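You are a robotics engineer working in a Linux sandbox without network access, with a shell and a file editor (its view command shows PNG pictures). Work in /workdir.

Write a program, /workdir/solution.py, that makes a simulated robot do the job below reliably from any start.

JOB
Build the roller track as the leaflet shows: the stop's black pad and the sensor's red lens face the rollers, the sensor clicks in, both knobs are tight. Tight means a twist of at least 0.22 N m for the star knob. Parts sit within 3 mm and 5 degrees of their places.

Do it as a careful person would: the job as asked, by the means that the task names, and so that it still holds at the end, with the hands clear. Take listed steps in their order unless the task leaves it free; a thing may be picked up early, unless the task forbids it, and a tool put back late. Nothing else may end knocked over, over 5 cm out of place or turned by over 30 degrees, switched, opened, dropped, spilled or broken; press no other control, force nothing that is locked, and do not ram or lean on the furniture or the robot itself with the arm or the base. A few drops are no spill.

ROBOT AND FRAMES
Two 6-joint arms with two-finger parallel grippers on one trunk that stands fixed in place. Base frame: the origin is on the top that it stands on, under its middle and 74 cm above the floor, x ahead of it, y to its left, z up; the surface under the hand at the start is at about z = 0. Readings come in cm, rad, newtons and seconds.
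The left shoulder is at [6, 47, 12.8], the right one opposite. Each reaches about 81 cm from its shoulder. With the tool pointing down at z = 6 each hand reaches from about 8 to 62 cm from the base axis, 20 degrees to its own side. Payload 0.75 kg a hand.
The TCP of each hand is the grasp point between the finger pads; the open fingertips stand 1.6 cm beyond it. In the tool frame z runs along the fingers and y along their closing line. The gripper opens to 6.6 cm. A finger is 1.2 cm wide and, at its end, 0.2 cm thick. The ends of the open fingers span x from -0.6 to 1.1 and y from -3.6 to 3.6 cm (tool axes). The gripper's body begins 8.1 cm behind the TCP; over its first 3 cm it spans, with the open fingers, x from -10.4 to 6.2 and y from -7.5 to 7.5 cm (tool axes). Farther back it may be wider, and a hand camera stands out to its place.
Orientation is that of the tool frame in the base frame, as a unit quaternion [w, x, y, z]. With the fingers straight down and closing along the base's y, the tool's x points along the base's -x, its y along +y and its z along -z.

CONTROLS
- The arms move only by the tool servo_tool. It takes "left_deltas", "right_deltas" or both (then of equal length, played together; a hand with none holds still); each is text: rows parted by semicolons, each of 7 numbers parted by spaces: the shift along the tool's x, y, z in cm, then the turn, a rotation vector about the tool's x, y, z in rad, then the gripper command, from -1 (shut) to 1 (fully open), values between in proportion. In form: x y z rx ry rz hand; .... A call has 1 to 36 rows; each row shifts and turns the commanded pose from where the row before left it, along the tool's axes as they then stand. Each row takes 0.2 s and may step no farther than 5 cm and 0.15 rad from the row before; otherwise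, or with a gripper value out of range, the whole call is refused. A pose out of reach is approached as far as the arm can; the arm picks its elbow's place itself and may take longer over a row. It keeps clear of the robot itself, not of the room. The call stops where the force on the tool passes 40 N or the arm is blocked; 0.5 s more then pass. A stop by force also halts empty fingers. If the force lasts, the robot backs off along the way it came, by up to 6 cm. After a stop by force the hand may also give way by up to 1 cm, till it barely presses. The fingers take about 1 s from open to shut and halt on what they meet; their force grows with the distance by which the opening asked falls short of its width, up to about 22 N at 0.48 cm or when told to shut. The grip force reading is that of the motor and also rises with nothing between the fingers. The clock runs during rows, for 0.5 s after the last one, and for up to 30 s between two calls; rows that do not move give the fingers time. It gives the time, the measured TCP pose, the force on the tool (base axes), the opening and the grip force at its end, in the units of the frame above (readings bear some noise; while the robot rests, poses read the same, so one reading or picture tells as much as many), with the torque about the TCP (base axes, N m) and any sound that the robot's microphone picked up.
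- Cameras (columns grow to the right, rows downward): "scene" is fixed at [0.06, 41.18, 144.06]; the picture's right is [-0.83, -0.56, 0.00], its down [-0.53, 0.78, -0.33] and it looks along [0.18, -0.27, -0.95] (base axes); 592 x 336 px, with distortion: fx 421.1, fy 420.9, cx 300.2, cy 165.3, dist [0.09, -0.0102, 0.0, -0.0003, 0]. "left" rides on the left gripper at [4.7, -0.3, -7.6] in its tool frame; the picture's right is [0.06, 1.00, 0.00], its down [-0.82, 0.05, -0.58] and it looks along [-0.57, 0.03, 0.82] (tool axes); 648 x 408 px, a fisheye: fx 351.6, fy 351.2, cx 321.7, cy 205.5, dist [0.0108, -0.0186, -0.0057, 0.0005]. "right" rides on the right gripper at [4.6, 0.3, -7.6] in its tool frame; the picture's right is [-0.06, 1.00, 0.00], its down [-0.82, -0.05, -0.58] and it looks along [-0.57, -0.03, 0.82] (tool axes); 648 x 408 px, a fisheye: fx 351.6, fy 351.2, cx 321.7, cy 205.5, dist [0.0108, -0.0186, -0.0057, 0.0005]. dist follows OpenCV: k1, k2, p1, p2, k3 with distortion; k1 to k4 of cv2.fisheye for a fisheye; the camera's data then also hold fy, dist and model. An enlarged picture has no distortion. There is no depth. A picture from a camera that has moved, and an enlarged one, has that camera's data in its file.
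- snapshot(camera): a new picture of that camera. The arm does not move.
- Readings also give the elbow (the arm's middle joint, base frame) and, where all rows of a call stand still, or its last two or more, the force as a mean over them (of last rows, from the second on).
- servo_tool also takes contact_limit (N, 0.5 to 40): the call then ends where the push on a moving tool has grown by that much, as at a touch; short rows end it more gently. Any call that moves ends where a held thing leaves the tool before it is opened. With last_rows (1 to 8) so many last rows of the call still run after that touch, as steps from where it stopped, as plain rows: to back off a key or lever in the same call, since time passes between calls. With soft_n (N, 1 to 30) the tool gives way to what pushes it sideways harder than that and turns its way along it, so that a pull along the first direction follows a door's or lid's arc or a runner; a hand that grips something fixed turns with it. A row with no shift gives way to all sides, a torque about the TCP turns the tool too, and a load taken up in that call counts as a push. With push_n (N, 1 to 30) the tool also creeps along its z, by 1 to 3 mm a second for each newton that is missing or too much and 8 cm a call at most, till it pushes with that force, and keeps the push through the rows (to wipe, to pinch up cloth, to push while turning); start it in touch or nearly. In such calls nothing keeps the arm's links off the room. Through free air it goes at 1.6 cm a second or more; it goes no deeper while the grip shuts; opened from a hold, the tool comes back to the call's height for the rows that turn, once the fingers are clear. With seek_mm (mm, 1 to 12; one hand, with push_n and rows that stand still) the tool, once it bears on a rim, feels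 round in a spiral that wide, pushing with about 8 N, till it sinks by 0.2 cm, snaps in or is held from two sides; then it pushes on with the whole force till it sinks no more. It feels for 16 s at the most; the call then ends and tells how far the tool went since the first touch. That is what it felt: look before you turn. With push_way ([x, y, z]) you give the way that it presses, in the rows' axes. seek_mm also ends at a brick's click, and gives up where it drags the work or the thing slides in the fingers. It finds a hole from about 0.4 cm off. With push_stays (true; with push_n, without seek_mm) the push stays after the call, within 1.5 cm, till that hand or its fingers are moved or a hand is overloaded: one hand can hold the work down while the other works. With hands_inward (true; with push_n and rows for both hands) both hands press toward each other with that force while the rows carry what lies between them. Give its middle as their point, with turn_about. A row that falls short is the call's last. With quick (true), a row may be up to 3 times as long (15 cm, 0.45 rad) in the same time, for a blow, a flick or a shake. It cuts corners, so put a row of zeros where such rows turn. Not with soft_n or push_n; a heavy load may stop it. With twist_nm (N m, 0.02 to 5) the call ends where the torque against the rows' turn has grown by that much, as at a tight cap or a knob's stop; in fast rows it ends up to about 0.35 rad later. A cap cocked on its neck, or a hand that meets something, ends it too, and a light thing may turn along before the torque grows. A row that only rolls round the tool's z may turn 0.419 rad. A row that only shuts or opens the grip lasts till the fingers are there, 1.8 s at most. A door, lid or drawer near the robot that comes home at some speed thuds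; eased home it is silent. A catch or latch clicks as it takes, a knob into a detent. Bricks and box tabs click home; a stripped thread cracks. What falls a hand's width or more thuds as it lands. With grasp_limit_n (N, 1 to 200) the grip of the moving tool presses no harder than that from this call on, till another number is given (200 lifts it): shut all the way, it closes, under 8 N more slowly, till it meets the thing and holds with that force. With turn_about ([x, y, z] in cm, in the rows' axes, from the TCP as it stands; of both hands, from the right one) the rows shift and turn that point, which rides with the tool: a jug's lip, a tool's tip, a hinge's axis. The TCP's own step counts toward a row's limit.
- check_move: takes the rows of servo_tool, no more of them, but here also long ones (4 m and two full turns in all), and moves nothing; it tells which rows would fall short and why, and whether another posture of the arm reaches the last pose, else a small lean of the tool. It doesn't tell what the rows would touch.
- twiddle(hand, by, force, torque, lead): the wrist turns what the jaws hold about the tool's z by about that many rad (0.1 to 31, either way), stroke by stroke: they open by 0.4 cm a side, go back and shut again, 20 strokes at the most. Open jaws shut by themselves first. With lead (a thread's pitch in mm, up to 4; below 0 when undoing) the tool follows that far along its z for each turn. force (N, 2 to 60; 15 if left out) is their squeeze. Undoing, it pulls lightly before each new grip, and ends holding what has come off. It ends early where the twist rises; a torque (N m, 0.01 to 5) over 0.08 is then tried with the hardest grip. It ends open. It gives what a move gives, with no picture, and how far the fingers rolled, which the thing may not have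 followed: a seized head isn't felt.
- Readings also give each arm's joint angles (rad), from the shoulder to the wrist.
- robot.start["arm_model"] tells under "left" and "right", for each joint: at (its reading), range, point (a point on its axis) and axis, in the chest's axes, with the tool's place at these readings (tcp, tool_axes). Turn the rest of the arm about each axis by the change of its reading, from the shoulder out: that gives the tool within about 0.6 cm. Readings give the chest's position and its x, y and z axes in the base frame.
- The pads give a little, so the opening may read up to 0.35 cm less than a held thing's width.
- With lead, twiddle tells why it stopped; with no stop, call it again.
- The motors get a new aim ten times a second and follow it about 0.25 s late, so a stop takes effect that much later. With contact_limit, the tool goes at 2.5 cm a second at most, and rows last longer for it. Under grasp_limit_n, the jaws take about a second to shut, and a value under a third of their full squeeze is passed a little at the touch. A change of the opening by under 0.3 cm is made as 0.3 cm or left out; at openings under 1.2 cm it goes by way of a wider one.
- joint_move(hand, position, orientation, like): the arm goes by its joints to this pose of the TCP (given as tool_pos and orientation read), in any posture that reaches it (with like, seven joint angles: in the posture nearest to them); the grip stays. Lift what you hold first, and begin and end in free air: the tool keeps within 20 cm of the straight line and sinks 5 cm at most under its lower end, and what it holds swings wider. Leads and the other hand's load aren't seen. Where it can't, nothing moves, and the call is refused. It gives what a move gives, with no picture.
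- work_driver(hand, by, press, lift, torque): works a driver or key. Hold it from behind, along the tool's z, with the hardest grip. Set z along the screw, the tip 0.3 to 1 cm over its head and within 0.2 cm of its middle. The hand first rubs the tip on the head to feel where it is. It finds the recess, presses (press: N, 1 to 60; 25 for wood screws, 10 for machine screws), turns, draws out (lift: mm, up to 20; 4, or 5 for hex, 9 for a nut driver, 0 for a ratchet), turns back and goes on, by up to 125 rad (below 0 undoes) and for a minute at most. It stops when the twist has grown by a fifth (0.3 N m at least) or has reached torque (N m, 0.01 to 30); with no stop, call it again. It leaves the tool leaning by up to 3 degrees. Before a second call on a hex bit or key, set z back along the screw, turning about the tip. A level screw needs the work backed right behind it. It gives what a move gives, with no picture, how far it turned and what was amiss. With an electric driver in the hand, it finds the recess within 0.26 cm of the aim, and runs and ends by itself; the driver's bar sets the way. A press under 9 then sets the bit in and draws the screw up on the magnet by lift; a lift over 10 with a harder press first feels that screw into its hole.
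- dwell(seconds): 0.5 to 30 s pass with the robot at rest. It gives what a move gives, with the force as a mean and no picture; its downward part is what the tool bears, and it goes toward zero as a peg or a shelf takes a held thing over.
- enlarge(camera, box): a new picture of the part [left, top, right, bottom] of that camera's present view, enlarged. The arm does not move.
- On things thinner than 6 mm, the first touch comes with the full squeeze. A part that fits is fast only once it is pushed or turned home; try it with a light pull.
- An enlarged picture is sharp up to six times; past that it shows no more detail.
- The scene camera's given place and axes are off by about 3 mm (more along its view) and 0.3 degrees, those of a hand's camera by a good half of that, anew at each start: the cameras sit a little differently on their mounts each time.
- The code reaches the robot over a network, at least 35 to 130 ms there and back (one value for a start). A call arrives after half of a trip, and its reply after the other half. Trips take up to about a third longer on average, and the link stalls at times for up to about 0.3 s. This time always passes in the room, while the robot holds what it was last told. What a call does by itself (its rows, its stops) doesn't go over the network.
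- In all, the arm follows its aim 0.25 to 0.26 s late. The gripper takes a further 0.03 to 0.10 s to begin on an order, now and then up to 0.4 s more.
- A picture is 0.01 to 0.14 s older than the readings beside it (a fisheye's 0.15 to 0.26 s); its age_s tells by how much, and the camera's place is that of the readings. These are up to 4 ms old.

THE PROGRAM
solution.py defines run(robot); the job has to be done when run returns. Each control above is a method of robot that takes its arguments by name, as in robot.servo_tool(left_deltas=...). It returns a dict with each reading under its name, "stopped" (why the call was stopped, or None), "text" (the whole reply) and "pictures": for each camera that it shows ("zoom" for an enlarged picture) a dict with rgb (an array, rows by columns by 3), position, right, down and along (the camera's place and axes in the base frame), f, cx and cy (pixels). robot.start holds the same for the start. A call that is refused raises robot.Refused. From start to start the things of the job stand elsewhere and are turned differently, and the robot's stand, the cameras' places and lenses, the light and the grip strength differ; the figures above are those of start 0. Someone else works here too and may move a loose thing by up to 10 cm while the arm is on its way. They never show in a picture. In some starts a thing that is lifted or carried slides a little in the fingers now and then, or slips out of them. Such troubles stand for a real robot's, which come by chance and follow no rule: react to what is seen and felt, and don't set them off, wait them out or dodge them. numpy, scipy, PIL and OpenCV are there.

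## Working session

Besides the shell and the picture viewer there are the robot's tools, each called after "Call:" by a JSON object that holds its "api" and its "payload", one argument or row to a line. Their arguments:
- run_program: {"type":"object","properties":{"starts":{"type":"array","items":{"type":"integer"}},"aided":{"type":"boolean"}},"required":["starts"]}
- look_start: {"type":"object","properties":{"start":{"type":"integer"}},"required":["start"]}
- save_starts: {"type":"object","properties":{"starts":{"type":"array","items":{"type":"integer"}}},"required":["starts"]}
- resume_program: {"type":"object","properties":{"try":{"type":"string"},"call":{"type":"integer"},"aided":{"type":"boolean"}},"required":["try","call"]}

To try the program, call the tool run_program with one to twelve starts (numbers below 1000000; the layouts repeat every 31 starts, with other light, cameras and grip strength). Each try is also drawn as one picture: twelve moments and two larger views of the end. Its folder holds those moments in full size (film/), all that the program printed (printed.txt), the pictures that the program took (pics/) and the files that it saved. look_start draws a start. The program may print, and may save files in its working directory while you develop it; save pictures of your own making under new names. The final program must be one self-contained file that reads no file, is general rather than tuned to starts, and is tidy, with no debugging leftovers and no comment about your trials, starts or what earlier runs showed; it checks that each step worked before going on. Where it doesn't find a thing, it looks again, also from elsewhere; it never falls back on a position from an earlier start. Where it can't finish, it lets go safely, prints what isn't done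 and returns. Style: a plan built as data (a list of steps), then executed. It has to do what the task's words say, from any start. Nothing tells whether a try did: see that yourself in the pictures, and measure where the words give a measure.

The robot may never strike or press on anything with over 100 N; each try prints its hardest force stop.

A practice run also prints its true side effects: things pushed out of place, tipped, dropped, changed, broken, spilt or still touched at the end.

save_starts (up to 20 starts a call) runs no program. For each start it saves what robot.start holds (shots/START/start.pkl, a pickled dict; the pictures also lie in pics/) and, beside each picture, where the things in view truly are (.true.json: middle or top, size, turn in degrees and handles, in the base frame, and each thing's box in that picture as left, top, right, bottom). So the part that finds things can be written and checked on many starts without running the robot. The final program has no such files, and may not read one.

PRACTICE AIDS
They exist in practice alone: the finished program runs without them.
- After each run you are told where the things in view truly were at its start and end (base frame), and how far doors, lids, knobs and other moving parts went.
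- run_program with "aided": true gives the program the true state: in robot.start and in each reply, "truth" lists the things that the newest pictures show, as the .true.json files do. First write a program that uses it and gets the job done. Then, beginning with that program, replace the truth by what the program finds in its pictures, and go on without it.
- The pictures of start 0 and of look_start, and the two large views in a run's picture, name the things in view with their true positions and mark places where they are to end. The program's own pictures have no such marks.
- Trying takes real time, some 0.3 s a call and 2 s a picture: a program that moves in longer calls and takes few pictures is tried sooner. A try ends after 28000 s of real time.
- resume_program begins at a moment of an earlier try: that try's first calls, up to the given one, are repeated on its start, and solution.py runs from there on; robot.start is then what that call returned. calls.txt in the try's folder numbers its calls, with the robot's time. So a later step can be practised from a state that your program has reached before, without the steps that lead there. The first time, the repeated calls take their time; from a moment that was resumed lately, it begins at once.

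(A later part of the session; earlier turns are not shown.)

```bash
cd /workdir && cat src/h_skills.py src/z_plan.py
```

```text
# --------------------------------------------------------------------------------------
# Taking parts up and setting them down
# --------------------------------------------------------------------------------------

IN_FINGERS = np.r_[0.2, 0.04, 0.2, 1 * DEG, 2 * DEG, 0.7 * DEG]      # the doubt about a part just grasped
SLIDING = np.array([1, 0, 1, 0, 1, 0])                               # the ways in which the pads leave it free
SLIPPED = np.r_[0.9, 0, 0.9, 0, 10 * DEG, 0]                         # how far it may have gone in them


def inspect(cell, arm, thing, shift):
    """Looks at a thing and its neighbours with the hand's camera, and tells how far it lies from where it was thought."""
    outline = cell.outline([thing])
    group = [t for t in cell.standing() if t.kind.tint and (t.base is None or t is thing)
             and (t is thing or distance(outline, [t.body]).min() < 6)]
    for member in [t for t in group if t.base is None and t is not cell.frame]:
        member.loosen(on_bench(shift, shift * 40 / member.kind.shape.radius))
    view, first = cell.picture(arm.camera), shift > 0.3
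    if thing.kind.mix_ups and first:
        cell.sort_out(view, thing)
    seen, gone = cell.measure([view], group, [(thing, on_bench(1.5, 10))] if thing.base is None else [])
    if thing not in seen or first and thing.kind in ROLLERS and cell.roller_sort(view, thing) not in (None, thing.kind):
        gone.append(thing)
    for lost in [t for t in gone if t is not cell.frame]:
        if lost.found:
            cell.miss(lost)
    if not all(t.found for t in group):
        raise Setback(f"the {gone[-1].kind.name} is not where it was")
    return np.linalg.norm(cell.outline([thing]) - outline, axis=1).max()


def pick(cell, thing, seat):
    """Takes a thing up in the way that suits its seat, and returns the arm that holds it."""
    for _ in range(3):
        transfer = plan_transfer(cell, thing, seat)
        if not transfer:
            cell.miss(thing)
            raise Setback(f"no way is seen to bring the {thing.kind.name} to its place")
        arm, grasp = transfer.arm, transfer.grasp
        cell.park(cell.other(arm))
        arm.set_opening(WIDE)
        if not cell.hover(arm, thing.pose @ grasp.pose, 8, 3):
            cell.view_from(arm, thing.centre, 24)
        if inspect(cell, arm, thing, 0.4) < 1:
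            break
    thing.failed.append((arm, grasp))
    arm.set_opening(transfer.opening)
    cell.travel(arm, arm.within_reach(thing.pose @ grasp.pose @ pose((0, 0, -2.8)), STRETCH - 0.01))
    if inspect(cell, arm, thing, 0.1) > 1:
        raise Setback(f"the {thing.kind.name} has been moved")
    tool = thing.pose @ grasp.pose
    arm.settle(arm.within_reach(tool @ pose((0, 0, -2.8)), STRETCH), box((-3, 3), (0,), (0,)), 0.3, 2)
    arm.line(tool)
    arm.settle(tool, box((-3, 3), (0,), (0,)), 0.14, 4)
    if inspect(cell, arm, thing, 0.05) > 0.7:
        raise Setback(f"the {thing.kind.name} has been moved")
    before = inverse(arm.pose) @ thing.pose
    arm.set_opening(0)
    DEV.log("GRIP", thing.kind.name, arm.gap, difference(tool, arm.pose) / ([1] * 3 + [DEG] * 3))  #D
    if abs(arm.gap - grasp.width + 0.08) > 0.35:
        arm.set_opening(transfer.opening)
        raise Setback(f"the {thing.kind.name} was not grasped")
    thing.failed = []
    # The pads centre the thing between them and square it up; the rest stays as it was seen.
    arm.hold(thing, nudge(difference(pose(), before @ grasp.pose) * SLIDING) @ inverse(grasp.pose), IN_FINGERS)
    arm.line(arm.within_reach(raised(arm.pose, 1.5), STRETCH + 0.15), 0.5)
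    arm.line(arm.within_reach(raised(arm.pose, 3)))
    return arm


def withdraw(arm, by=4.0):
    """Draws the open fingers back from what they are around."""
    for share in (0.5, 0.5):
        arm.line(arm.within_reach(arm.pose @ pose((0, 0, -by * share)), STRETCH + 0.15))


def release(arm, place, spread, base=None):
    thing, arm.held = arm.held, None
    arm.set_opening(min(arm.gap + SLACK, WIDE))
    thing.put(place, spread, base)
    withdraw(arm)
    arm.set_opening(WIDE)


def tool_for(arm, place, height=0.0):
    """The pose of the tool that has the held thing so high above a place."""
    return raised(place, height) @ inverse(arm.held.local)


def sight_load(cell, arm):
    """Measures how the thing sits in the fingers and where the frame is beside it. Returns what showed, and what is gone."""
    thing = arm.held
    thing.loosen(IN_FINGERS * SLIDING)
    cell.frame.loosen(on_bench(0.08, 0.25))
    result = cell.measure(cell.all_round(arm, thing), [thing] + cell.track(), [(thing, SLIPPED), (cell.frame, on_bench(1.2, 3))])  #D
    DEV.log("inhand", thing.local[:3, 3], turn_vector(thing.local) / DEG, "sd", np.sqrt(np.diag(cell.belief.covariance)[thing.span]) / ([1] * 3 + [DEG] * 3))  #D
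    return result  #D
    return cell.measure(cell.all_round(arm, thing), [thing] + cell.track(), [(thing, SLIPPED), (cell.frame, on_bench(1.2, 3))])  #F


def set_down(cell, arm, spot):
    cell.hover(arm, tool_for(arm, spot), up=3)
    sight_load(cell, arm)
    arm.line(arm.within_reach(tool_for(arm, spot, 1), STRETCH))
    arm.settle(tool_for(arm, spot, 1), apply(arm.held.local, arm.held.kind.skin[:8]), 0.2, 3)
    arm.line(tool_for(arm, spot, -0.2), 0.4, free=False)
    release(arm, spot, on_bench(0.3, 4))


def put_aside(cell, arm):
    """Lays what the hand holds on the bench, however it sits in the fingers; it has to be looked for afterwards."""
    thing, tool = arm.held, way_down(cell, arm)
    cell.travel(arm, raised(tool, 1.2))
    arm.line(tool, 0.2, free=False)
    release(arm, thing.pose, on_bench(1, 10))
    cell.miss(thing)


def bring(cell, thing, seat):
    """Gets the thing into a hand that can put it on its seat, and returns that hand's arm."""
    for _ in range(6):
        arm = thing.base if thing.base in cell.arms else pick(cell, thing, seat)
        transfer = plan_transfer(cell, thing, seat)
        if not transfer:
            put_aside(cell, arm)
            break
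        if transfer.spot is None:
            return arm
        set_down(cell, arm, transfer.spot)
    raise Setback(f"the {thing.kind.name} does not come into a fit grasp")


# --------------------------------------------------------------------------------------
# Fitting parts to the frame
# --------------------------------------------------------------------------------------

ON_SEAT = np.r_[0.15, 0.15, 0.3, 1.5 * DEG, 1.5 * DEG, 0.7 * DEG]    # the doubt about a part just let go
LEAD = 0.125 / (2 * np.pi)      # how far a knob goes down for each rad
THREAD = 33.0                   # how far it turns from the top of its stud to the rail
AROUND_KNOB = 5.2               # the opening with which the fingers swing past it
TIGHT = 0.42                    # the twist read at the wrist, in N m, with a margin for its friction


class Seat:
    """A part's pose on the frame.

    The `way` in is a list of the part's poses as seen from the seat: it is lined up at the first,
    to within `aim`, and each further one lies just past a point where it may catch. `lean` is how
    far the hand may lean while it puts it there, and `roll` how far the hand should be free to turn.
    """

    def __init__(self, place, way, aim, lean=55 * DEG, roll=0.0):
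        self.pose, self.way, self.aim, self.lean, self.roll = place, way, aim, lean, roll


def over(height, aside=0.0, tilt=0.0):
    """A pose over a seat, shifted along its y and tilted by so many degrees about its x."""
    return pose((0, aside, height), rot_x(tilt * DEG))


def tool_at(cell, arm, seat, twin, station):
    """The pose of the tool that has the held part, turned by the twin, at a station on its way to the seat."""
    return tool_for(arm, cell.frame.pose @ seat.pose @ station @ twin)


def handiest(cell, arm, tools, seat):
    """Which of the poses of the tool suits the arm best at this seat, and how far the hand can turn on from it."""
    angles = np.linspace(0, seat.roll, 13 if seat.roll else 1)
    rolled = np.concatenate([tools @ flat(0, 0, angle) for angle in angles])
    free = cell.clearance(arm, rolled, AROUND_KNOB, cell.things, loaded=False).reshape(len(angles), -1) > 0.7
    free &= arm.side * (arm.joints(tools) - arm.offsets)[:, 5] - angles[:, None] > -2.6
    steps = np.cumprod(free, axis=0).sum(axis=0)
    best = (arm.strain(tools) - 3 * steps).argmin()
    return best, angles[max(steps[best] - 1, 0)]


def line_up(cell, thing, seat):
    """Holds the part just over its seat.

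    Returns the arm, the twin by which the part will lie turned, and how far the hand can turn there.
    """
    twins = np.array(thing.kind.twins)
    for _ in range(4):
        arm = bring(cell, thing, seat)
        DEV.checkpoint(cell)  #D
        best, roll = handiest(cell, arm, tool_at(cell, arm, seat, twins, seat.way[0]), seat)
        before = tool_at(cell, arm, seat, twins[best], seat.way[0])
        if not cell.hover(arm, before, up=1.5):
            raise Setback(f"there is no room for the {thing.kind.name} over its place")
        seen, gone = sight_load(cell, arm)
        if thing in gone:
            put_aside(cell, arm)
            raise Setback(f"the {thing.kind.name} is not seen in the fingers")
        if not set(seen) & set(cell.track()):
            cell.miss(cell.frame)
            raise Setback("the frame is not where it was")
        tool = tool_at(cell, arm, seat, twins[best], seat.way[0])
        if (np.linalg.norm(difference(before, tool).reshape(2, 3), axis=1) < (0.6, 3 * DEG)).all():
            break
    arm.line(tool)
    arm.settle(tool, apply(thing.local, thing.kind.skin[:8]), seat.aim)
    return arm, twins[best], roll


def lower(cell, arm, seat, twin):
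    """Lowers the part to its seat, feeling about where it catches."""
    thing = arm.held

    def short_of(station):
        return thing.centre[2] - apply(cell.frame.pose @ seat.pose @ station @ twin, thing.kind.shape.centre)[2]

    for station in seat.way[1:]:
        if short_of(station) > -0.45:
            arm.line(tool_at(cell, arm, seat, twin, station), 0.3, free=False)
        DEV.log("gate %.2f" % station[2, 3], difference(cell.frame.pose @ seat.pose @ station @ twin, thing.pose) / ([1] * 3 + [DEG] * 3), arm.force)  #D
        if short_of(station) + max(arm.force[2], 0) / 25 > 0.42:
            DEV.log("CAUGHT")  #D
            arm.feel_for_hole(8, 4)
            DEV.log("sought", difference(cell.frame.pose @ seat.pose @ twin, thing.pose) / ([1] * 3 + [DEG] * 3), arm.force)  #D
            if short_of(station) > 0.2:
                raise Setback(f"the {thing.kind.name} does not go in")
    if arm.aim_known or short_of(over(0)) > 0.3:
        arm.line(tool_at(cell, arm, seat, twin, over(-0.2)), 0.3, free=False)
    DEV.log("down", difference(cell.frame.pose @ seat.pose @ twin, thing.pose) / ([1] * 3 + [DEG] * 3), arm.force)  #D
    if short_of(over(0)) > 0.48:
        raise Setback(f"the {thing.kind.name} does not go home")


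def is_fast(arm):
    """Tries with a light pull whether what the hand holds is fast."""
    low = arm.pose
    arm.line(raised(low, 0.4), 0.3, free=False)
    rise, pull = arm.pose[2, 3] - low[2, 3], -arm.force[2]
    DEV.log("pulled", arm.force, "rise %.2f" % rise)  #D
    arm.line(raised(low, -0.1), 0.3, free=False)
    return rise < 0.12 or rise < 0.25 and pull > 8


def lay_in(cell, thing, seat):
    arm, twin, _ = line_up(cell, thing, seat)
    lower(cell, arm, seat, twin)
    release(arm, seat.pose @ twin, ON_SEAT, cell.frame)
    return arm


def over_top(cell, arm, thing):
    """The handiest pose of the tool that has the shut fingertips on the middle of the thing's top."""
    top = apply(thing.pose, (0, 0, thing.kind.shape.corners[:, 2].max()))
    leans = [turn(lean * DEG) for lean in box(range(-20, 21, 10), range(-20, 21, 10), (0,))]
    tools = np.array([pose(top, lean @ rot_z(yaw * DEG) @ DOWN) for lean in leans for yaw in range(0, 360, 30)])
    tools = tools @ pose((-0.42, 0, -TIP))
    costs = np.maximum(arm.strain(tools), arm.strain(raised(tools, 1.5))) + 30 * (1 + tools[:, 2, 2])
    return tools[np.where(cell.clearance(arm, tools, 0, [thing]) > 0.08, costs, np.inf).argmin()]


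def click_in(cell, thing, seat):
    """Stands the part in its socket, then pushes on its top, harder and harder, till it is heard to click."""
    if not is_seated(cell, thing, seat) or thing.tries % 2:
        cell.sounds, thing.arm = "", lay_in(cell, thing, seat)
        check_seated(cell, thing.arm, thing, seat)
    arm = thing.arm
    if not clicked(cell):
        arm.set_opening(0)
        grasp = inverse(thing.pose) @ over_top(cell, arm, thing)
        cell.hover(arm, thing.pose @ grasp, up=1.5)
        cell.measure([cell.picture(arm.camera)], [thing] + cell.track())
        arm.line(raised(thing.pose @ grasp, 0.5))
        arm.settle(raised(thing.pose @ grasp, 0.5), np.array([(0.42, 0, TIP)]), 0.12, 4)
        arm.line(thing.pose @ grasp, 0.3, free=False)
        for _ in range(12):
            if clicked(cell) or arm.force[2] > 32 or arm.bear_down(3.5)["cut short"]:
                break
            DEV.log("pressed", (arm.pose - thing.pose @ grasp)[:3, 3], arm.force)  #D
        arm.line(arm.within_reach(raised(thing.pose @ grasp, 1.5), STRETCH), 0.4, free=False)
        arm.set_opening(WIDE)
    if not clicked(cell):
        raise Setback(f"the {thing.kind.name} does not click in")
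    return arm


def clicked(cell):
    return "snap" in cell.sounds or "click" in cell.sounds


def start_thread(cell, knob, seat):
    """Sets the knob on its stud and turns it, till a light pull finds it fast. Returns the arm."""
    for _ in range(5):
        arm, twin, roll = line_up(cell, knob, seat)
        arm.line(tool_at(cell, arm, seat, twin, seat.way[1]), 0.3, free=False)
        DEV.log("touch", difference(cell.frame.pose @ seat.pose @ twin, knob.pose) / ([1] * 3 + [DEG] * 3), arm.force)  #D
        arm.roll(roll)
        DEV.log("turned", difference(cell.frame.pose @ seat.pose @ twin, knob.pose) / ([1] * 3 + [DEG] * 3), arm.force)  #D
        if is_fast(arm):
            knob.turned, knob.arm = roll, arm
            leave_on_stud(cell, arm, knob, seat)
            return arm
        arm.roll(-roll)
        arm.line(raised(arm.pose, 1.5), 0.3, free=False)
    raise Setback("the knob does not take to its thread")


def leave_on_stud(cell, arm, knob, seat):
    """Opens the fingers around a knob that is on its thread."""
    yaw, height = heading(inverse(cell.frame.pose) @ arm.pose), max(THREAD - knob.turned, 0) * LEAD
    knob.put(seat.pose @ flat(0, 0, yaw, height), np.r_[0.03, 0.03, 0.05, 0, 0, 4 * DEG], cell.frame)
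    arm.held = None
    arm.set_opening(AROUND_KNOB)


def stroke(cell, arm, knob, seat):
    """Grips the knob square and on its axis, and turns it. Returns how far, and the twist if it stalled."""
    tools = np.array([knob.pose @ flat(0, 0, k * np.pi / 3) @ KNOB.grasps[0].pose for k in range(6)])
    best, roll = handiest(cell, arm, tools, seat)
    if np.linalg.norm((tools[best] - arm.pose)[:3, 3]) > 1:
        arm.set_opening(AROUND_KNOB)
        cell.hover(arm, tools[best], 2.5)
        arm.line(tools[best])
    arm.roll(arm.side * (arm.q - arm.joints(tools[best]))[5], 0.35)
    cell.frame.loosen(on_bench(0.15, 0.3))
    seen, _ = cell.measure([cell.picture(arm.camera)], [knob] + cell.track(), [(knob, np.r_[0, 0, 0.3, 0, 0, 15 * DEG])])
    if knob in seen:
        arm.settle(knob.pose @ flat(0, 0, best * np.pi / 3) @ KNOB.grasps[0].pose, box((-1.5, 1.5), (0,), (0,)), 0.1, 3)
    arm.set_opening(0)
    if arm.gap < 2.5:
        cell.miss(knob)
        raise Setback("the knob is not on its stud")
    gone, twist = arm.roll(roll, 0.3 if knob.turned + roll < THREAD - 3 else 0.12, twist_nm=0.15), 0.0
    DEV.log("stroke %.2f total %.1f" % (gone, knob.turned + gone), arm.force, arm.torque, "gap", arm.gap)  #D
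    for _ in range(10 if gone < roll - 0.1 else 0):
        gone += arm.roll(0.05, 0.02)
        twist = max(twist, -arm.torque @ arm.pose[:3, 2])
        DEV.log("twist %.2f" % (-arm.torque @ arm.pose[:3, 2]))  #D
        if twist > TIGHT:
            break
    knob.turned += gone
    leave_on_stud(cell, arm, knob, seat)
    return gone, twist


def screw_on(cell, knob, seat):
    """Turns the knob till it is tight; short of the thread's length, only a second stall at the same place counts."""
    arm, stalled = knob.arm if knob.turned else start_thread(cell, knob, seat), False
    for _ in range(40):
        gone, twist = stroke(cell, arm, knob, seat)
        if twist > TIGHT and knob.turned > THREAD - 4 or stalled and gone < 0.7 and twist > TIGHT - 0.08:
            withdraw(arm)
            arm.set_opening(WIDE)
            return arm
        stalled = twist > TIGHT - 0.08
        if knob.turned > 2 * THREAD:
            break
    raise Setback("the knob does not come tight")


def is_seated(cell, thing, seat):
    """Whether the thing, as last seen, lies on the seat."""
    if thing.base is not cell.frame:
        return False
    skin = thing.kind.skin if thing.kind not in (*ROLLERS, KNOB) else thing.kind.axis
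    off = [np.abs(apply(thing.local, skin) - apply(seat.pose @ twin, skin)).max(axis=0) for twin in thing.kind.twins]
    DEV.log("SEATED?", thing.kind.name, min(off, key=max), thing.local[:3, 3])  #D
    return (np.array(off) < (0.35, 0.35, 0.5)).all(axis=1).any()


def check_seated(cell, arm, thing, seat):
    """Looks from all round at a part that has just been let go."""
    cell.frame.loosen(on_bench(0.1, 0.3))
    cell.hover(arm, arm.pose, up=5)
    if thing not in cell.measure(cell.all_round(arm, thing), [thing] + cell.track(), [(thing, 4 * ON_SEAT)])[0]:
        cell.miss(thing)
    if not is_seated(cell, thing, seat):
        raise Setback(f"the {thing.kind.name} does not lie in its place")
# --------------------------------------------------------------------------------------
# The plan, in the leaflet's order
# --------------------------------------------------------------------------------------

Step = collections.namedtuple("Step", "name kind skill seat")

# The stop's tongue has hardly any play between the sides. So one end goes down first, well inside
# its side, and is drawn against it; then the other end follows.
TONGUE_IN = [over(3.4, 0.3, 3), over(2.3, 0.3, 3), over(1.15, 0.3, 3), over(1.15, -0.3, 3), over(0.5, -0.3)]

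PLAN = [
    *[Step(f"{kind.name} in slot {k + 1}", kind, lay_in, Seat(pose((SLOTS[k], 0, 3.4)), [over(1.55), over(0.35)], 0.15))
      for k, kind in enumerate([STEEL] * 4 + [BRAKE] * 2)],
    Step("end stop in its slot", STOP, lay_in, Seat(pose((16.3, 0, 1.45)), TONGUE_IN, 0.09)),
    Step("sensor clicked in", SENSOR, click_in, Seat(pose((13.7, 14.1, 2.2)), [over(1.7), over(0.5)], 0.09)),
    *[Step(f"guide rail {k + 1} on its pins", GUIDE, lay_in,
           Seat(pose((0, y, SIDE_TOP)), [over(2.8), over(1.6), over(0.5)], 0.08))
      for k, y in enumerate((SIDE_Y, -SIDE_Y))],
    *[Step(f"star knob {k + 1} tight", KNOB, screw_on,
           Seat(pose((0, y, 5.67)), [over(1.25), over(0.35)], 0.06, lean=8 * DEG, roll=240 * DEG))
      for k, y in enumerate((SIDE_Y, -SIDE_Y))],
]
TRIES = 8


def part_for(cell, step):
    """The part to use in a step: the one in a hand or on the frame, else the nearest that has not given trouble."""
    parts = [t for t in cell.things if t.kind is step.kind and not t.fitted]
    if not any(t.found for t in parts):
        cell.search(parts)
        cell.look_for_lost()
    if not any(t.found for t in parts):
        raise Setback(f"no {step.kind.name} is to be seen")
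    seat = (cell.frame.pose @ step.seat.pose)[:3, 3]
    return min([t for t in parts if t.found],
               key=lambda t: (t.base not in cell.arms + [cell.frame], t.tries // 3, np.linalg.norm(t.centre - seat)))


def recover(cell):
    """Gets the hands into free air after a setback, and notes what has fallen."""
    for arm in cell.arms:
        if arm.held and arm.gap < 0.5:
            cell.miss(arm.held)
            arm.held = None
        if not arm.held and not arm.opening:
            arm.set_opening(min(arm.gap + SLACK, WIDE))
        for _ in range(4):
            if cell.clearance(arm, [arm.pose], arm.gap)[0] < 1:
                way = raised(arm.pose, 2) if arm.held else arm.pose @ pose((0, 0, -2))
                arm.line(arm.within_reach(way, STRETCH + 0.15), 0.5, free=False)


def attempt(cell, name, action):
    """Tries an action again and again, recovering in between. Tells whether it got done."""
    for count in range(TRIES):
        DEV.log("==== STEP", name, count)  #D
        DEV.checkpoint(cell)  #D
        try:
            if count:
                recover(cell)
            action()
            return True
        except Setback as setback:
            print(f"{name}: {setback}")
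            DEV.log("SETBACK", setback)  #D
    return False


def carry_out(cell, step):
    cell.look_for_lost()
    cell.find_frame()
    part = part_for(cell, step)
    part.tries += 1
    check_seated(cell, step.skill(cell, part, step.seat), part, step.seat)
    part.put(part.level(over(step.seat.pose[2, 3])), on_bench(0.04, 0.2), cell.frame)
    part.fitted = True


def finish(cell):
    """Sets down whatever is still held, and takes the hands clear."""
    for arm in cell.arms:
        if arm.held:
            put_aside(cell, arm)
    for arm in cell.arms:
        cell.park(arm)


def run(robot):
    cell, steps = Cell(robot), list(PLAN)  #F
    cell, steps = DEV.restore(robot) or Cell(robot), [PLAN[k] for k in DEV.opt.get("steps", range(12))]  #D
    if "resume" in DEV.opt or attempt(cell, "survey", cell.survey):  #D
    if attempt(cell, "survey", cell.survey):  #F
        DEV.state(cell)  #D
        if DEV.opt.get("recover"): recover(cell)  #D
        while steps and attempt(cell, steps[0].name, functools.partial(carry_out, cell, steps[0])):
            steps.pop(0)
    if not attempt(cell, "hands clear", functools.partial(finish, cell)):
        print("Not done: hands clear")
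    print("Not done: " + ", ".join(step.name for step in steps) if steps else "The roller track is built.")
    DEV.state(cell)  #D
```

```bash
cd /workdir && cat dev/hooks.py
```

```text
import os,pickle,time,json
import numpy as np, cv2
np.set_printoptions(precision=2,suppress=True,linewidth=220)
class Dev:
    def __init__(s,G): s.G=G; s.f=None; s.n=0; s.t=0; s.calls=0; s.pic=0; s.truth={}; s.moves=[]; s.t0=time.time(); s.keep=True
    def log(s,*a):
        if s.f is None: s.f=open('dev.log','w')
        print('%d|%.0f'%(s.calls,s.t),*a,file=s.f,flush=True)
    def called(s,cell,name,args,r):
        s.calls+=1; s.t=r.get('t',s.t); s.cell=cell
        if r.get('pictures'): s.pic+=1
        if r.get('truth'): s.truth=r['truth']
        extra=[l for l in r['text'].split('\n') if not l.startswith(('left_','right_','t:','chest','taken')) and 'joints allow' not in l and 'times; it has' not in l]
        if extra or r.get('stopped'): s.log('  >>',name,{k:v for k,v in args.items() if 'deltas' not in k},r.get('stopped'),'|'.join(extra)[:500])
    def moved(s,arm,goal,way,run,free,r):
        s.moves.append((arm.name,goal,arm.read,arm.aim,way,run,free,arm.held and arm.held.kind.name,arm.force,s.calls))
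        if len(s.moves)%20==0: s.save()
    def save(s): pickle.dump(s.moves,open('moves.pkl','wb'))
    def err(s,t):
        G=s.G; names={'frame':'track frame','cradle':'roller cradle','sensor':'photo sensor'}
        tr=s.truth['things'] if isinstance(s.truth,dict) and 'things' in s.truth else s.truth
        c=[x for x in tr or [] if isinstance(x,dict) and x.get('name')==names.get(t.kind.name,t.kind.name)]
        if not c: return ''
        p=G['apply'](t.pose,(2.25,1.4,3.2)) if t.kind.name=='frame' else t.centre
        x=min(c,key=lambda x:np.linalg.norm(x['centre']-p)); return 'e'+str(np.round(p-x['centre'],2))
    def fitted(s,cell,eye,things,fit,tag=''):
        G=s.G; s.n+=1; v=fit.view; P=fit.poses; out=[]
        for k,t in enumerate(things):
            d=G['difference'](G['inverse'](fit.start[0])@fit.start[k+1],G['inverse'](P[0])@P[k+1])
            out.append('%s m%.2f n%.0f d%.2f/%.1f %s'%(t.kind.name,fit.match[k],fit.shown[k],np.linalg.norm(d[:3]),np.degrees(np.linalg.norm(d[3:])),s.err(t)))
        s.log('fit#%d'%s.n,tag,eye.name,'z' if not v.fisheye and not any(v.dist) else '','x%.1f'%np.linalg.norm(fit.x),' ; '.join(out))
        im=np.ascontiguousarray(v.rgb).copy()
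        for _,e,_ in fit.edges():
            o,st=e.search(2.5)
            for p,oo,ss in zip(e.pixels,o,st):
                c=(0,255,0) if ss>0 and abs(oo)<1.2 else (255,0,255) if ss==0 else (255,128,0)
                cv2.circle(im,tuple(int(x) for x in p*16),10,c,-1,cv2.LINE_AA,4)
        os.makedirs('fits',exist_ok=True); cv2.imwrite('fits/%03d.jpg'%s.n,im[...,::-1],[1,92])
        if s.keep:
            kinds={id(K.shape):n for n,K in G.items() if isinstance(K,G['Kind'])}; kinds.update({id(S):n for n,S in G.items() if isinstance(S,G['Shape'])}); kinds.update({id(S):k for k,S in G['FINGERS'].items()})
            nm=lambda B:[(kinds[id(a)],b) for a,b in B]
            vv={k:x for k,x in v.__dict__.items() if k not in('image','rgb','camera')}
            pickle.dump(dict(view=vv,png=cv2.imencode('.png',v.rgb)[1],start=fit.start,shapes=[kinds[id(x)] for x in fit.shapes],root=fit.root,x=fit.x,others=nm(fit.others),riders=nm(fit.riders),eye=eye.name,truth=s.truth),open('fits/%03d.pkl'%s.n,'wb'))
    def state(s,cell):
        for a in cell.arms: s.log(a.name,'off',np.degrees(a.offsets),'sd',np.degrees(np.sqrt(np.diag(cell.belief.covariance)[a.offset_span])),'sag',np.degrees(a.sag),'fr',np.degrees(a.friction))
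        for t in cell.things:
            if t.found: s.log('  ',t.kind.name,t.centre,'%.0f'%np.degrees(s.G['heading'](t.pose)),s.err(t))
        s.log('real %.0fs cpu %.0fs pics %d'%(time.time()-s.t0,time.process_time(),s.pic)); s.save()
    def _names(s): return {id(v):k for k,v in s.G.items() if isinstance(v,(s.G['Kind'],s.G['Shape'])) or isinstance(v,type) and v.__module__==s.G['Kind'].__module__}
    def checkpoint(s,cell):
        if s.opt.get('mock'): return
        N=s._names(); N[id(cell.robot)]='robot'
        class P(pickle.Pickler):
            def persistent_id(p,o): return N.get(id(o))
            def reducer_override(p,o):
                if isinstance(o,s.G['View']): return (object.__new__,(type(o),),{k:v for k,v in o.__dict__.items() if k not in('rgb','image')})
                if id(type(o)) in N and not isinstance(o,(type,tuple)): return (object.__new__,(type(o),),o.__dict__)
                return NotImplemented
        os.makedirs('cp',exist_ok=True); P(open('cp/%d.pkl'%s.calls,'wb')).dump(cell)
    def restore(s,robot):
        if 'resume' not in s.opt: return None
        import glob
        run,call=s.opt['resume']
        class U(pickle.Unpickler):
            def persistent_load(p,n): return robot if n=='robot' else s.G[n]
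        s.calls=call; cell=U(open(glob.glob('/workdir/runs/%s/cp/%d.pkl'%(run,call))[0],'rb')).load(); return cell
    def peek(s,cell,arm):
        if s.opt.get('mock') or not s.opt.get('peek'): return
        cell.picture(cell.other(arm).camera,cell.outline([arm.held]))
        tr=s.truth['things'] if isinstance(s.truth,dict) and 'things' in s.truth else s.truth
        s.log('PEEK',[(x['name'],x['centre'],x['yaw'],x['tilt']) for x in tr or [] if x['name'] in('star knob','guide rail','track frame','photo sensor') and x['centre'][2]>2])
```

Call:
{"api": "run_program", "payload": {
  "starts": [1,3,13,15,6,7,8,9],
  "aided": true
}}

```text
start 1: the program ran to its end; ended at 1182 s after 698 calls; force stops 0; side effects: none; picture: runs/026_start1/film.png
truly, at the start (base frame, cm): track frame middle [27.0, 3.8, 3.2], turned -3.0 degrees; steel roller middle [34.8, 34.6, 2.2], turned -89.0 degrees; steel roller middle [36.0, -18.1, 2.2], turned -89.0 degrees; steel roller middle [35.1, 23.4, 2.2], turned -89.0 degrees; steel roller middle [36.1, -29.3, 2.2], turned -89.0 degrees; brake roller middle [35.0, 29.0, 2.2], turned -89.0 degrees; brake roller middle [36.0, -23.7, 2.2], turned -89.0 degrees; end stop middle [40.6, -46.9, 2.5], turned -171.0 degrees; guide rail middle [54.6, 44.0, 0.8], turned -7.0 degrees; guide rail middle [51.9, -15.6, 0.8], turned 93.0 degrees; star knob middle [53.7, 33.6, 1.3], turned -86.0 degrees; star knob middle [53.2, 25.2, 1.3], turned 102.0 degrees; photo sensor middle [61.9, -34.9, 1.0], turned 66.0 degrees; roller cradle middle [35.0, 28.9, 1.3], turned -89.0 degrees; roller cradle middle [36.0, -23.7, 1.3], turned -89.0 degrees; leaflet middle [68.7, 5.3, 13.3], turned -92.0 degrees
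truly, at the end (base frame, cm): track frame middle [27.0, 3.7, 3.2], turned -3.0 degrees; steel roller middle [22.4, 2.5, 3.4], turned 177.0 degrees; steel roller middle [17.8, 2.8, 3.4], turned -3.0 degrees; steel roller middle [13.2, 3.1, 3.4], turned 177.0 degrees; steel roller middle [27.0, 2.4, 3.4], turned -3.0 degrees; brake roller middle [36.1, 1.8, 3.4], turned 177.0 degrees; brake roller middle [31.6, 2.1, 3.4], turned -3.0 degrees; end stop middle [40.7, 1.5, 3.9], turned -3.0 degrees; guide rail middle [24.0, -8.9, 4.9], turned 176.0 degrees; guide rail middle [25.3, 13.8, 4.9], turned -3.0 degrees; star knob middle [24.0, -8.9, 6.9], turned -153.0 degrees; star knob middle [25.3, 13.8, 6.9], turned 157.0 degrees; photo sensor middle [39.1, 16.1, 4.3], turned -3.0 degrees; roller cradle middle [35.0, 28.9, 1.3], turned -89.0 degrees; roller cradle middle [36.0, -23.7, 1.3], turned -89.0 degrees
guide rail 1 on its pins: the guide rail is not where it was
The roller track is built.

start 3: the program ran to its end; ended at 1052 s after 646 calls; force stops 0; side effects: none; picture: runs/026_start3/film.png
truly, at the start (base frame, cm): track frame middle [33.4, 2.1, 3.2], turned -91.0 degrees; steel roller middle [36.9, 36.5, 2.2], turned -96.0 degrees; steel roller middle [31.7, -19.2, 2.2], turned -88.0 degrees; steel roller middle [35.8, 25.3, 2.2], turned -96.0 degrees; steel roller middle [32.1, -30.4, 2.2], turned -88.0 degrees; brake roller middle [36.4, 30.9, 2.2], turned -96.0 degrees; brake roller middle [31.9, -24.8, 2.2], turned -88.0 degrees; end stop middle [34.6, -47.3, 2.5], turned -83.0 degrees; guide rail middle [54.3, 26.2, 0.8], turned -85.0 degrees; guide rail middle [54.5, -7.2, 0.8], turned -95.0 degrees; star knob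 middle [37.5, 51.8, 1.3], turned -20.0 degrees; star knob middle [62.7, 37.5, 1.3], turned 93.0 degrees; photo sensor middle [56.2, -29.4, 1.0], turned 133.0 degrees; roller cradle middle [31.9, -24.9, 1.3], turned -88.0 degrees; roller cradle middle [36.3, 30.8, 1.3], turned -96.0 degrees; leaflet middle [68.7, -2.6, 13.3], turned -92.0 degrees
truly, at the end (base frame, cm): track frame middle [33.4, 2.1, 3.2], turned -91.0 degrees; steel roller middle [32.2, 11.2, 3.4], turned -91.0 degrees; steel roller middle [32.1, 6.6, 3.4], turned 89.0 degrees; steel roller middle [32.2, 15.8, 3.4], turned -91.0 degrees; steel roller middle [32.0, 2.1, 3.4], turned 89.0 degrees; brake roller middle [31.8, -7.1, 3.4], turned 89.0 degrees; brake roller middle [31.9, -2.5, 3.4], turned -91.0 degrees; end stop middle [31.7, -11.8, 3.9], turned -91.0 degrees; guide rail middle [20.6, 4.5, 4.9], turned -91.0 degrees; guide rail middle [43.5, 4.2, 4.9], turned -91.0 degrees; star knob middle [20.6, 4.5, 6.9], turned -64.0 degrees; star knob middle [43.4, 4.2, 6.9], turned 26.0 degrees; photo sensor middle [46.2, -9.6, 4.3], turned -91.0 degrees; roller cradle middle [36.3, 30.8, 1.3], turned -96.0 degrees; roller cradle middle [31.9, -24.8, 1.3], turned -88.0 degrees
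The roller track is built.

start 13: the program ran to its end; ended at 1083 s after 642 calls; force stops 0; side effects: none; picture: runs/026_start13/film.png
truly, at the start (base frame, cm): track frame middle [28.2, -3.0, 3.2], turned -174.0 degrees; steel roller middle [33.0, 31.4, 2.2], turned -96.0 degrees; steel roller middle [29.0, -24.8, 2.2], turned -94.0 degrees; steel roller middle [31.8, 20.3, 2.2], turned -96.0 degrees; steel roller middle [28.3, -36.0, 2.2], turned -94.0 degrees; brake roller middle [32.4, 25.9, 2.2], turned -96.0 degrees; brake roller middle [28.7, -30.4, 2.2], turned -94.0 degrees; end stop middle [40.7, -54.0, 2.5], turned -121.0 degrees; guide rail middle [53.9, 23.7, 0.8], turned -80.0 degrees; guide rail middle [52.0, -6.2, 0.8], turned -78.0 degrees; star knob middle [43.2, 47.4, 1.3], turned -120.0 degrees; star knob middle [28.5, 47.2, 1.3], turned -37.0 degrees; photo sensor middle [64.3, -31.1, 1.0], turned -50.0 degrees; roller cradle middle [28.7, -30.5, 1.3], turned -94.0 degrees; roller cradle middle [32.4, 25.8, 1.3], turned -96.0 degrees; leaflet middle [69.3, -3.3, 13.3], turned -89.0 degrees
truly, at the end (base frame, cm): track frame middle [28.2, -2.9, 3.2], turned -174.0 degrees; steel roller middle [32.6, -1.0, 3.4], turned -174.0 degrees; steel roller middle [37.1, -0.4, 3.4], turned 6.0 degrees; steel roller middle [41.7, 0.0, 3.4], turned -174.0 degrees; steel roller middle [28.0, -1.4, 3.4], turned 6.0 degrees; brake roller middle [18.9, -2.6, 3.4], turned -174.0 degrees; brake roller middle [23.4, -1.9, 3.4], turned 6.0 degrees; end stop middle [14.3, -3.0, 3.9], turned -173.0 degrees; guide rail middle [29.0, 10.1, 4.9], turned 6.0 degrees; guide rail middle [31.6, -12.5, 4.9], turned 7.0 degrees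; star knob middle [29.0, 10.1, 6.9], turned 56.0 degrees; star knob middle [31.6, -12.6, 6.9], turned -175.0 degrees; photo sensor middle [18.3, -17.1, 4.3], turned -173.0 degrees; roller cradle middle [28.7, -30.5, 1.3], turned -94.0 degrees; roller cradle middle [32.4, 26.0, 1.3], turned -96.0 degrees
The roller track is built.

start 15: the program ran to its end; ended at 1345 s after 771 calls; force stops 0; side effects: none; picture: runs/026_start15/film.png
truly, at the start (base frame, cm): track frame middle [23.4, -5.2, 3.2], turned -91.0 degrees; steel roller middle [26.6, 30.7, 2.2], turned -95.0 degrees; steel roller middle [35.7, -27.8, 2.2], turned -93.0 degrees; steel roller middle [25.7, 19.5, 2.2], turned -95.0 degrees; steel roller middle [35.1, -39.0, 2.2], turned -93.0 degrees; brake roller middle [26.2, 25.1, 2.2], turned -95.0 degrees; brake roller middle [35.4, -33.4, 2.2], turned -93.0 degrees; end stop middle [29.7, -56.1, 2.5], turned -19.0 degrees; guide rail middle [56.0, 29.4, 0.8], turned -112.0 degrees; guide rail middle [59.7, -48.1, 0.8], turned -81.0 degrees; star knob middle [19.8, 41.0, 1.3], turned -73.0 degrees; star knob middle [40.3, 38.0, 1.3], turned -1.0 degrees; photo sensor middle [45.3, -50.1, 1.0], turned -90.0 degrees; roller cradle middle [26.2, 25.1, 1.3], turned -95.0 degrees; roller cradle middle [35.4, -33.5, 1.3], turned -93.0 degrees
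truly, at the end (base frame, cm): track frame middle [23.4, -5.1, 3.2], turned -92.0 degrees; steel roller middle [22.3, 4.0, 3.4], turned 88.0 degrees; steel roller middle [22.1, -0.6, 3.4], turned 88.0 degrees; steel roller middle [22.3, 8.6, 3.4], turned 89.0 degrees; steel roller middle [22.0, -5.2, 3.4], turned 88.0 degrees; brake roller middle [21.7, -14.4, 3.4], turned 88.0 degrees; brake roller middle [21.8, -9.7, 3.4], turned -92.0 degrees; end stop middle [21.6, -19.0, 3.9], turned -92.0 degrees; guide rail middle [33.4, -3.2, 4.9], turned -92.0 degrees; guide rail middle [10.6, -2.5, 4.9], turned 88.0 degrees; star knob middle [10.6, -2.5, 6.9], turned 117.0 degrees; star knob middle [33.4, -3.2, 6.9], turned 28.0 degrees; photo sensor middle [36.0, -17.0, 4.3], turned -92.0 degrees; roller cradle middle [35.4, -33.4, 1.3], turned -93.0 degrees; roller cradle middle [26.2, 25.0, 1.3], turned -95.0 degrees
steel roller in slot 3: the steel roller does not lie in its place
steel roller in slot 3: the steel roller is not where it was
The roller track is built.

start 6: the program ran to its end; ended at 1046 s after 635 calls; force stops 0; side effects: none; picture: runs/026_start6/film.png
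truly, at the start (base frame, cm): track frame middle [29.2, 8.7, 3.2], turned -10.0 degrees; steel roller middle [36.5, 43.8, 2.2], turned -96.0 degrees; steel roller middle [30.5, -13.4, 2.2], turned -93.0 degrees; steel roller middle [35.4, 32.6, 2.2], turned -96.0 degrees; steel roller middle [29.8, -24.6, 2.2], turned -93.0 degrees; brake roller middle [36.0, 38.2, 2.2], turned -96.0 degrees; brake roller middle [30.2, -19.0, 2.2], turned -93.0 degrees; end stop middle [27.5, -34.6, 2.5], turned -92.0 degrees; guide rail middle [52.5, 34.4, 0.8], turned 92.0 degrees; guide rail middle [52.3, 0.5, 0.8], turned -97.0 degrees; star knob middle [42.5, 51.2, 1.3], turned -10.0 degrees; star knob middle [59.4, 41.3, 1.3], turned -104.0 degrees; photo sensor middle [51.2, -36.5, 1.0], turned 14.0 degrees; roller cradle middle [30.2, -19.0, 1.3], turned -93.0 degrees; roller cradle middle [36.0, 38.1, 1.3], turned -96.0 degrees; leaflet middle [67.0, 11.9, 13.3], turned -92.0 degrees
truly, at the end (base frame, cm): track frame middle [29.1, 8.7, 3.2], turned -10.0 degrees; steel roller middle [29.0, 7.4, 3.4], turned 170.0 degrees; steel roller middle [15.3, 9.8, 3.4], turned 170.0 degrees; steel roller middle [19.8, 8.9, 3.4], turned 170.0 degrees; steel roller middle [24.4, 8.2, 3.4], turned -10.0 degrees; brake roller middle [38.0, 5.7, 3.4], turned 170.0 degrees; brake roller middle [33.5, 6.6, 3.4], turned -10.0 degrees; end stop middle [42.6, 5.0, 3.9], turned -10.0 degrees; guide rail middle [28.7, 19.0, 4.9], turned -10.0 degrees; guide rail middle [24.7, -3.5, 4.9], turned -10.0 degrees; star knob middle [28.6, 19.0, 6.9], turned -103.0 degrees; star knob middle [24.7, -3.5, 6.9], turned -41.0 degrees; photo sensor middle [42.7, 19.6, 4.3], turned -10.0 degrees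; roller cradle middle [36.0, 38.2, 1.3], turned -96.0 degrees; roller cradle middle [30.2, -19.0, 1.3], turned -93.0 degrees
The roller track is built.

start 7: the program ran to its end; ended at 1244 s after 727 calls; force stops 0; side effects: none; picture: runs/026_start7/film.png
truly, at the start (base frame, cm): track frame middle [31.2, -8.2, 3.2], turned -89.0 degrees; steel roller middle [38.3, 30.3, 2.2], turned -92.0 degrees; steel roller middle [34.5, -29.8, 2.2], turned -90.0 degrees; steel roller middle [38.0, 19.1, 2.2], turned -92.0 degrees; steel roller middle [34.5, -41.0, 2.2], turned -90.0 degrees; brake roller middle [38.1, 24.7, 2.2], turned -92.0 degrees; brake roller middle [34.5, -35.4, 2.2], turned -90.0 degrees; end stop middle [38.2, -56.8, 2.5], turned -67.0 degrees; guide rail middle [53.8, 11.3, 0.8], turned -89.0 degrees; guide rail middle [53.3, -22.7, 0.8], turned 99.0 degrees; star knob middle [34.7, 38.1, 1.3], turned -103.0 degrees; star knob middle [41.6, 43.0, 1.3], turned -134.0 degrees; photo sensor middle [60.7, -38.0, 1.0], turned -3.0 degrees; roller cradle middle [38.1, 24.7, 1.3], turned -92.0 degrees; roller cradle middle [34.5, -35.5, 1.3], turned -90.0 degrees
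truly, at the end (base frame, cm): track frame middle [31.2, -8.2, 3.2], turned -89.0 degrees; steel roller middle [29.6, 0.9, 3.4], turned 91.0 degrees; steel roller middle [29.8, -3.7, 3.4], turned 91.0 degrees; steel roller middle [29.5, 5.4, 3.4], turned 91.0 degrees; steel roller middle [29.9, -8.3, 3.4], turned 91.0 degrees; brake roller middle [30.1, -17.5, 3.4], turned 91.0 degrees; brake roller middle [29.9, -12.9, 3.4], turned -89.0 degrees; end stop middle [30.2, -22.1, 3.9], turned -89.0 degrees; guide rail middle [18.4, -6.3, 4.9], turned -89.0 degrees; guide rail middle [41.2, -5.7, 4.9], turned -89.0 degrees; star knob middle [41.1, -5.7, 6.9], turned -60.0 degrees; star knob middle [18.4, -6.3, 6.9], turned -135.0 degrees; photo sensor middle [44.5, -19.4, 4.3], turned -88.0 degrees; roller cradle middle [34.5, -35.5, 1.3], turned -90.0 degrees; roller cradle middle [38.1, 24.8, 1.3], turned -92.0 degrees
The roller track is built.

start 8: the program ran to its end; ended at 851 s after 526 calls; force stops 0; side effects: track eye is still touched; picture: runs/026_start8/film.png
truly, at the start (base frame, cm): track frame middle [35.6, 3.7, 3.2], turned -88.0 degrees; steel roller middle [31.6, 37.4, 2.2], turned -87.0 degrees; steel roller middle [24.5, -22.5, 2.2], turned -91.0 degrees; steel roller middle [32.1, 26.2, 2.2], turned -87.0 degrees; steel roller middle [24.4, -33.7, 2.2], turned -91.0 degrees; brake roller middle [31.9, 31.8, 2.2], turned -87.0 degrees; brake roller middle [24.5, -28.1, 2.2], turned -91.0 degrees; end stop middle [41.6, -48.2, 2.5], turned -68.0 degrees; guide rail middle [53.4, 23.8, 0.8], turned -93.0 degrees; guide rail middle [54.0, -6.5, 0.8], turned -95.0 degrees; star knob middle [21.5, 45.5, 1.3],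 turned -108.0 degrees; star knob middle [43.5, 50.5, 1.3], turned -91.0 degrees; photo sensor middle [61.4, -27.5, 1.0], turned -147.0 degrees; roller cradle middle [24.5, -28.2, 1.3], turned -91.0 degrees; roller cradle middle [31.9, 31.7, 1.3], turned -87.0 degrees; leaflet middle [68.4, 6.1, 13.3], turned -91.0 degrees
truly, at the end (base frame, cm): track frame middle [35.6, 3.7, 3.2], turned -88.0 degrees; steel roller middle [33.8, 12.8, 3.4], turned -88.0 degrees; steel roller middle [33.9, 8.2, 3.4], turned 92.0 degrees; steel roller middle [33.8, 17.4, 3.4], turned -88.0 degrees; steel roller middle [34.2, 3.7, 3.4], turned 92.0 degrees; brake roller middle [34.4, -5.5, 3.4], turned 92.0 degrees; brake roller middle [34.2, -1.0, 3.4], turned -88.0 degrees; end stop middle [34.5, -10.2, 3.9], turned -88.0 degrees; guide rail middle [53.4, 23.8, 0.8], turned -93.0 degrees; guide rail middle [54.0, -6.5, 0.8], turned -95.0 degrees; star knob middle [21.5, 45.5, 1.3], turned -108.0 degrees; photo sensor middle [48.8, -7.5, 4.5], turned -88.0 degrees; leaflet middle [68.4, 6.1, 13.3], turned -91.0 degrees; roller cradle middle [31.9, 31.7, 1.3], turned -87.0 degrees; roller cradle middle [24.5, -28.2, 1.3], turned -91.0 degrees
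steel roller in slot 3: the steel roller has slipped out
sensor clicked in: the sensor does not come into a fit grasp
sensor clicked in: the sensor has slipped out
sensor clicked in: the sensor does not click in
sensor clicked in: servo_tool was refused: row 1 steps farther than a row can; nothing moved
sensor clicked in: servo_tool was refused: row 1 steps farther than a row can; nothing moved
sensor clicked in: servo_tool was refused: row 1 steps farther than a row can; nothing moved
sensor clicked in: servo_tool was refused: row 1 steps farther than a row can; nothing moved
sensor clicked in: servo_tool was refused: row 1 steps farther than a row can; nothing moved
hands clear: servo_tool was refused: row 1 steps farther than a row can; nothing moved
hands clear: servo_tool was refused: row 1 steps farther than a row can; nothing moved
hands clear: servo_tool was refused: row 1 steps farther than a row can; nothing moved
hands clear: servo_tool was refused: row 1 steps farther than a row can; nothing moved
hands clear: servo_tool was refused: row 1 steps farther than a row can; nothing moved
hands clear: servo_tool was refused: row 1 steps farther than a row can; nothing moved
hands clear: servo_tool was refused: row 1 steps farther than a row can; nothing moved
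hands clear: servo_tool was refused: row 1 steps farther than a row can; nothing moved
Not done: hands clear
Not done: sensor clicked in, guide rail 1 on its pins, guide rail 2 on its pins, star knob 1 tight, star knob 2 tight

start 9: the program ran to its end; ended at 1136 s after 690 calls; force stops 0; side effects: none; picture: runs/026_start9/film.png
truly, at the start (base frame, cm): track frame middle [33.3, 5.3, 3.2], turned -90.0 degrees; steel roller middle [30.6, 40.2, 2.2], turned -90.0 degrees; steel roller middle [32.7, -19.5, 2.2], turned -88.0 degrees; steel roller middle [30.7, 29.0, 2.2], turned -90.0 degrees; steel roller middle [33.1, -30.7, 2.2], turned -88.0 degrees; brake roller middle [30.7, 34.6, 2.2], turned -90.0 degrees; brake roller middle [32.9, -25.1, 2.2], turned -88.0 degrees; end stop middle [28.4, -45.1, 2.5], turned -125.0 degrees; guide rail middle [58.1, 36.2, 0.8], turned -112.0 degrees; guide rail middle [51.6, 1.0, 0.8], turned -87.0 degrees; star knob middle [35.0, 50.0, 1.3], turned 17.0 degrees; star knob middle [44.9, 47.6, 1.3], turned 176.0 degrees; photo sensor middle [51.3, -24.3, 1.0], turned -151.0 degrees; roller cradle middle [32.9, -25.1, 1.3], turned -88.0 degrees; roller cradle middle [30.7, 34.6, 1.3], turned -90.0 degrees; leaflet middle [68.8, 0.0, 13.3], turned -88.0 degrees
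truly, at the end (base frame, cm): track frame middle [33.2, 5.3, 3.2], turned -90.0 degrees; steel roller middle [31.8, 14.4, 3.4], turned -90.0 degrees; steel roller middle [31.9, 9.8, 3.4], turned 90.0 degrees; steel roller middle [31.9, 19.0, 3.4], turned -90.0 degrees; steel roller middle [31.8, 5.2, 3.4], turned -90.0 degrees; brake roller middle [31.8, -4.0, 3.4], turned -90.0 degrees; brake roller middle [31.8, 0.6, 3.4], turned -90.0 degrees; end stop middle [31.9, -8.6, 3.9], turned -90.0 degrees; guide rail middle [20.4, 7.6, 4.9], turned -90.0 degrees; guide rail middle [43.2, 7.5, 4.9], turned -90.0 degrees; star knob middle [20.4, 7.5, 6.9], turned -62.0 degrees; star knob middle [43.2, 7.5, 6.9], turned -153.0 degrees; photo sensor middle [46.2, -6.2, 4.3], turned -90.0 degrees; roller cradle middle [30.7, 34.6, 1.3], turned -90.0 degrees; roller cradle middle [32.9, -25.1, 1.3], turned -88.0 degrees
sensor clicked in: the sensor is not where it was
The roller track is built.
```

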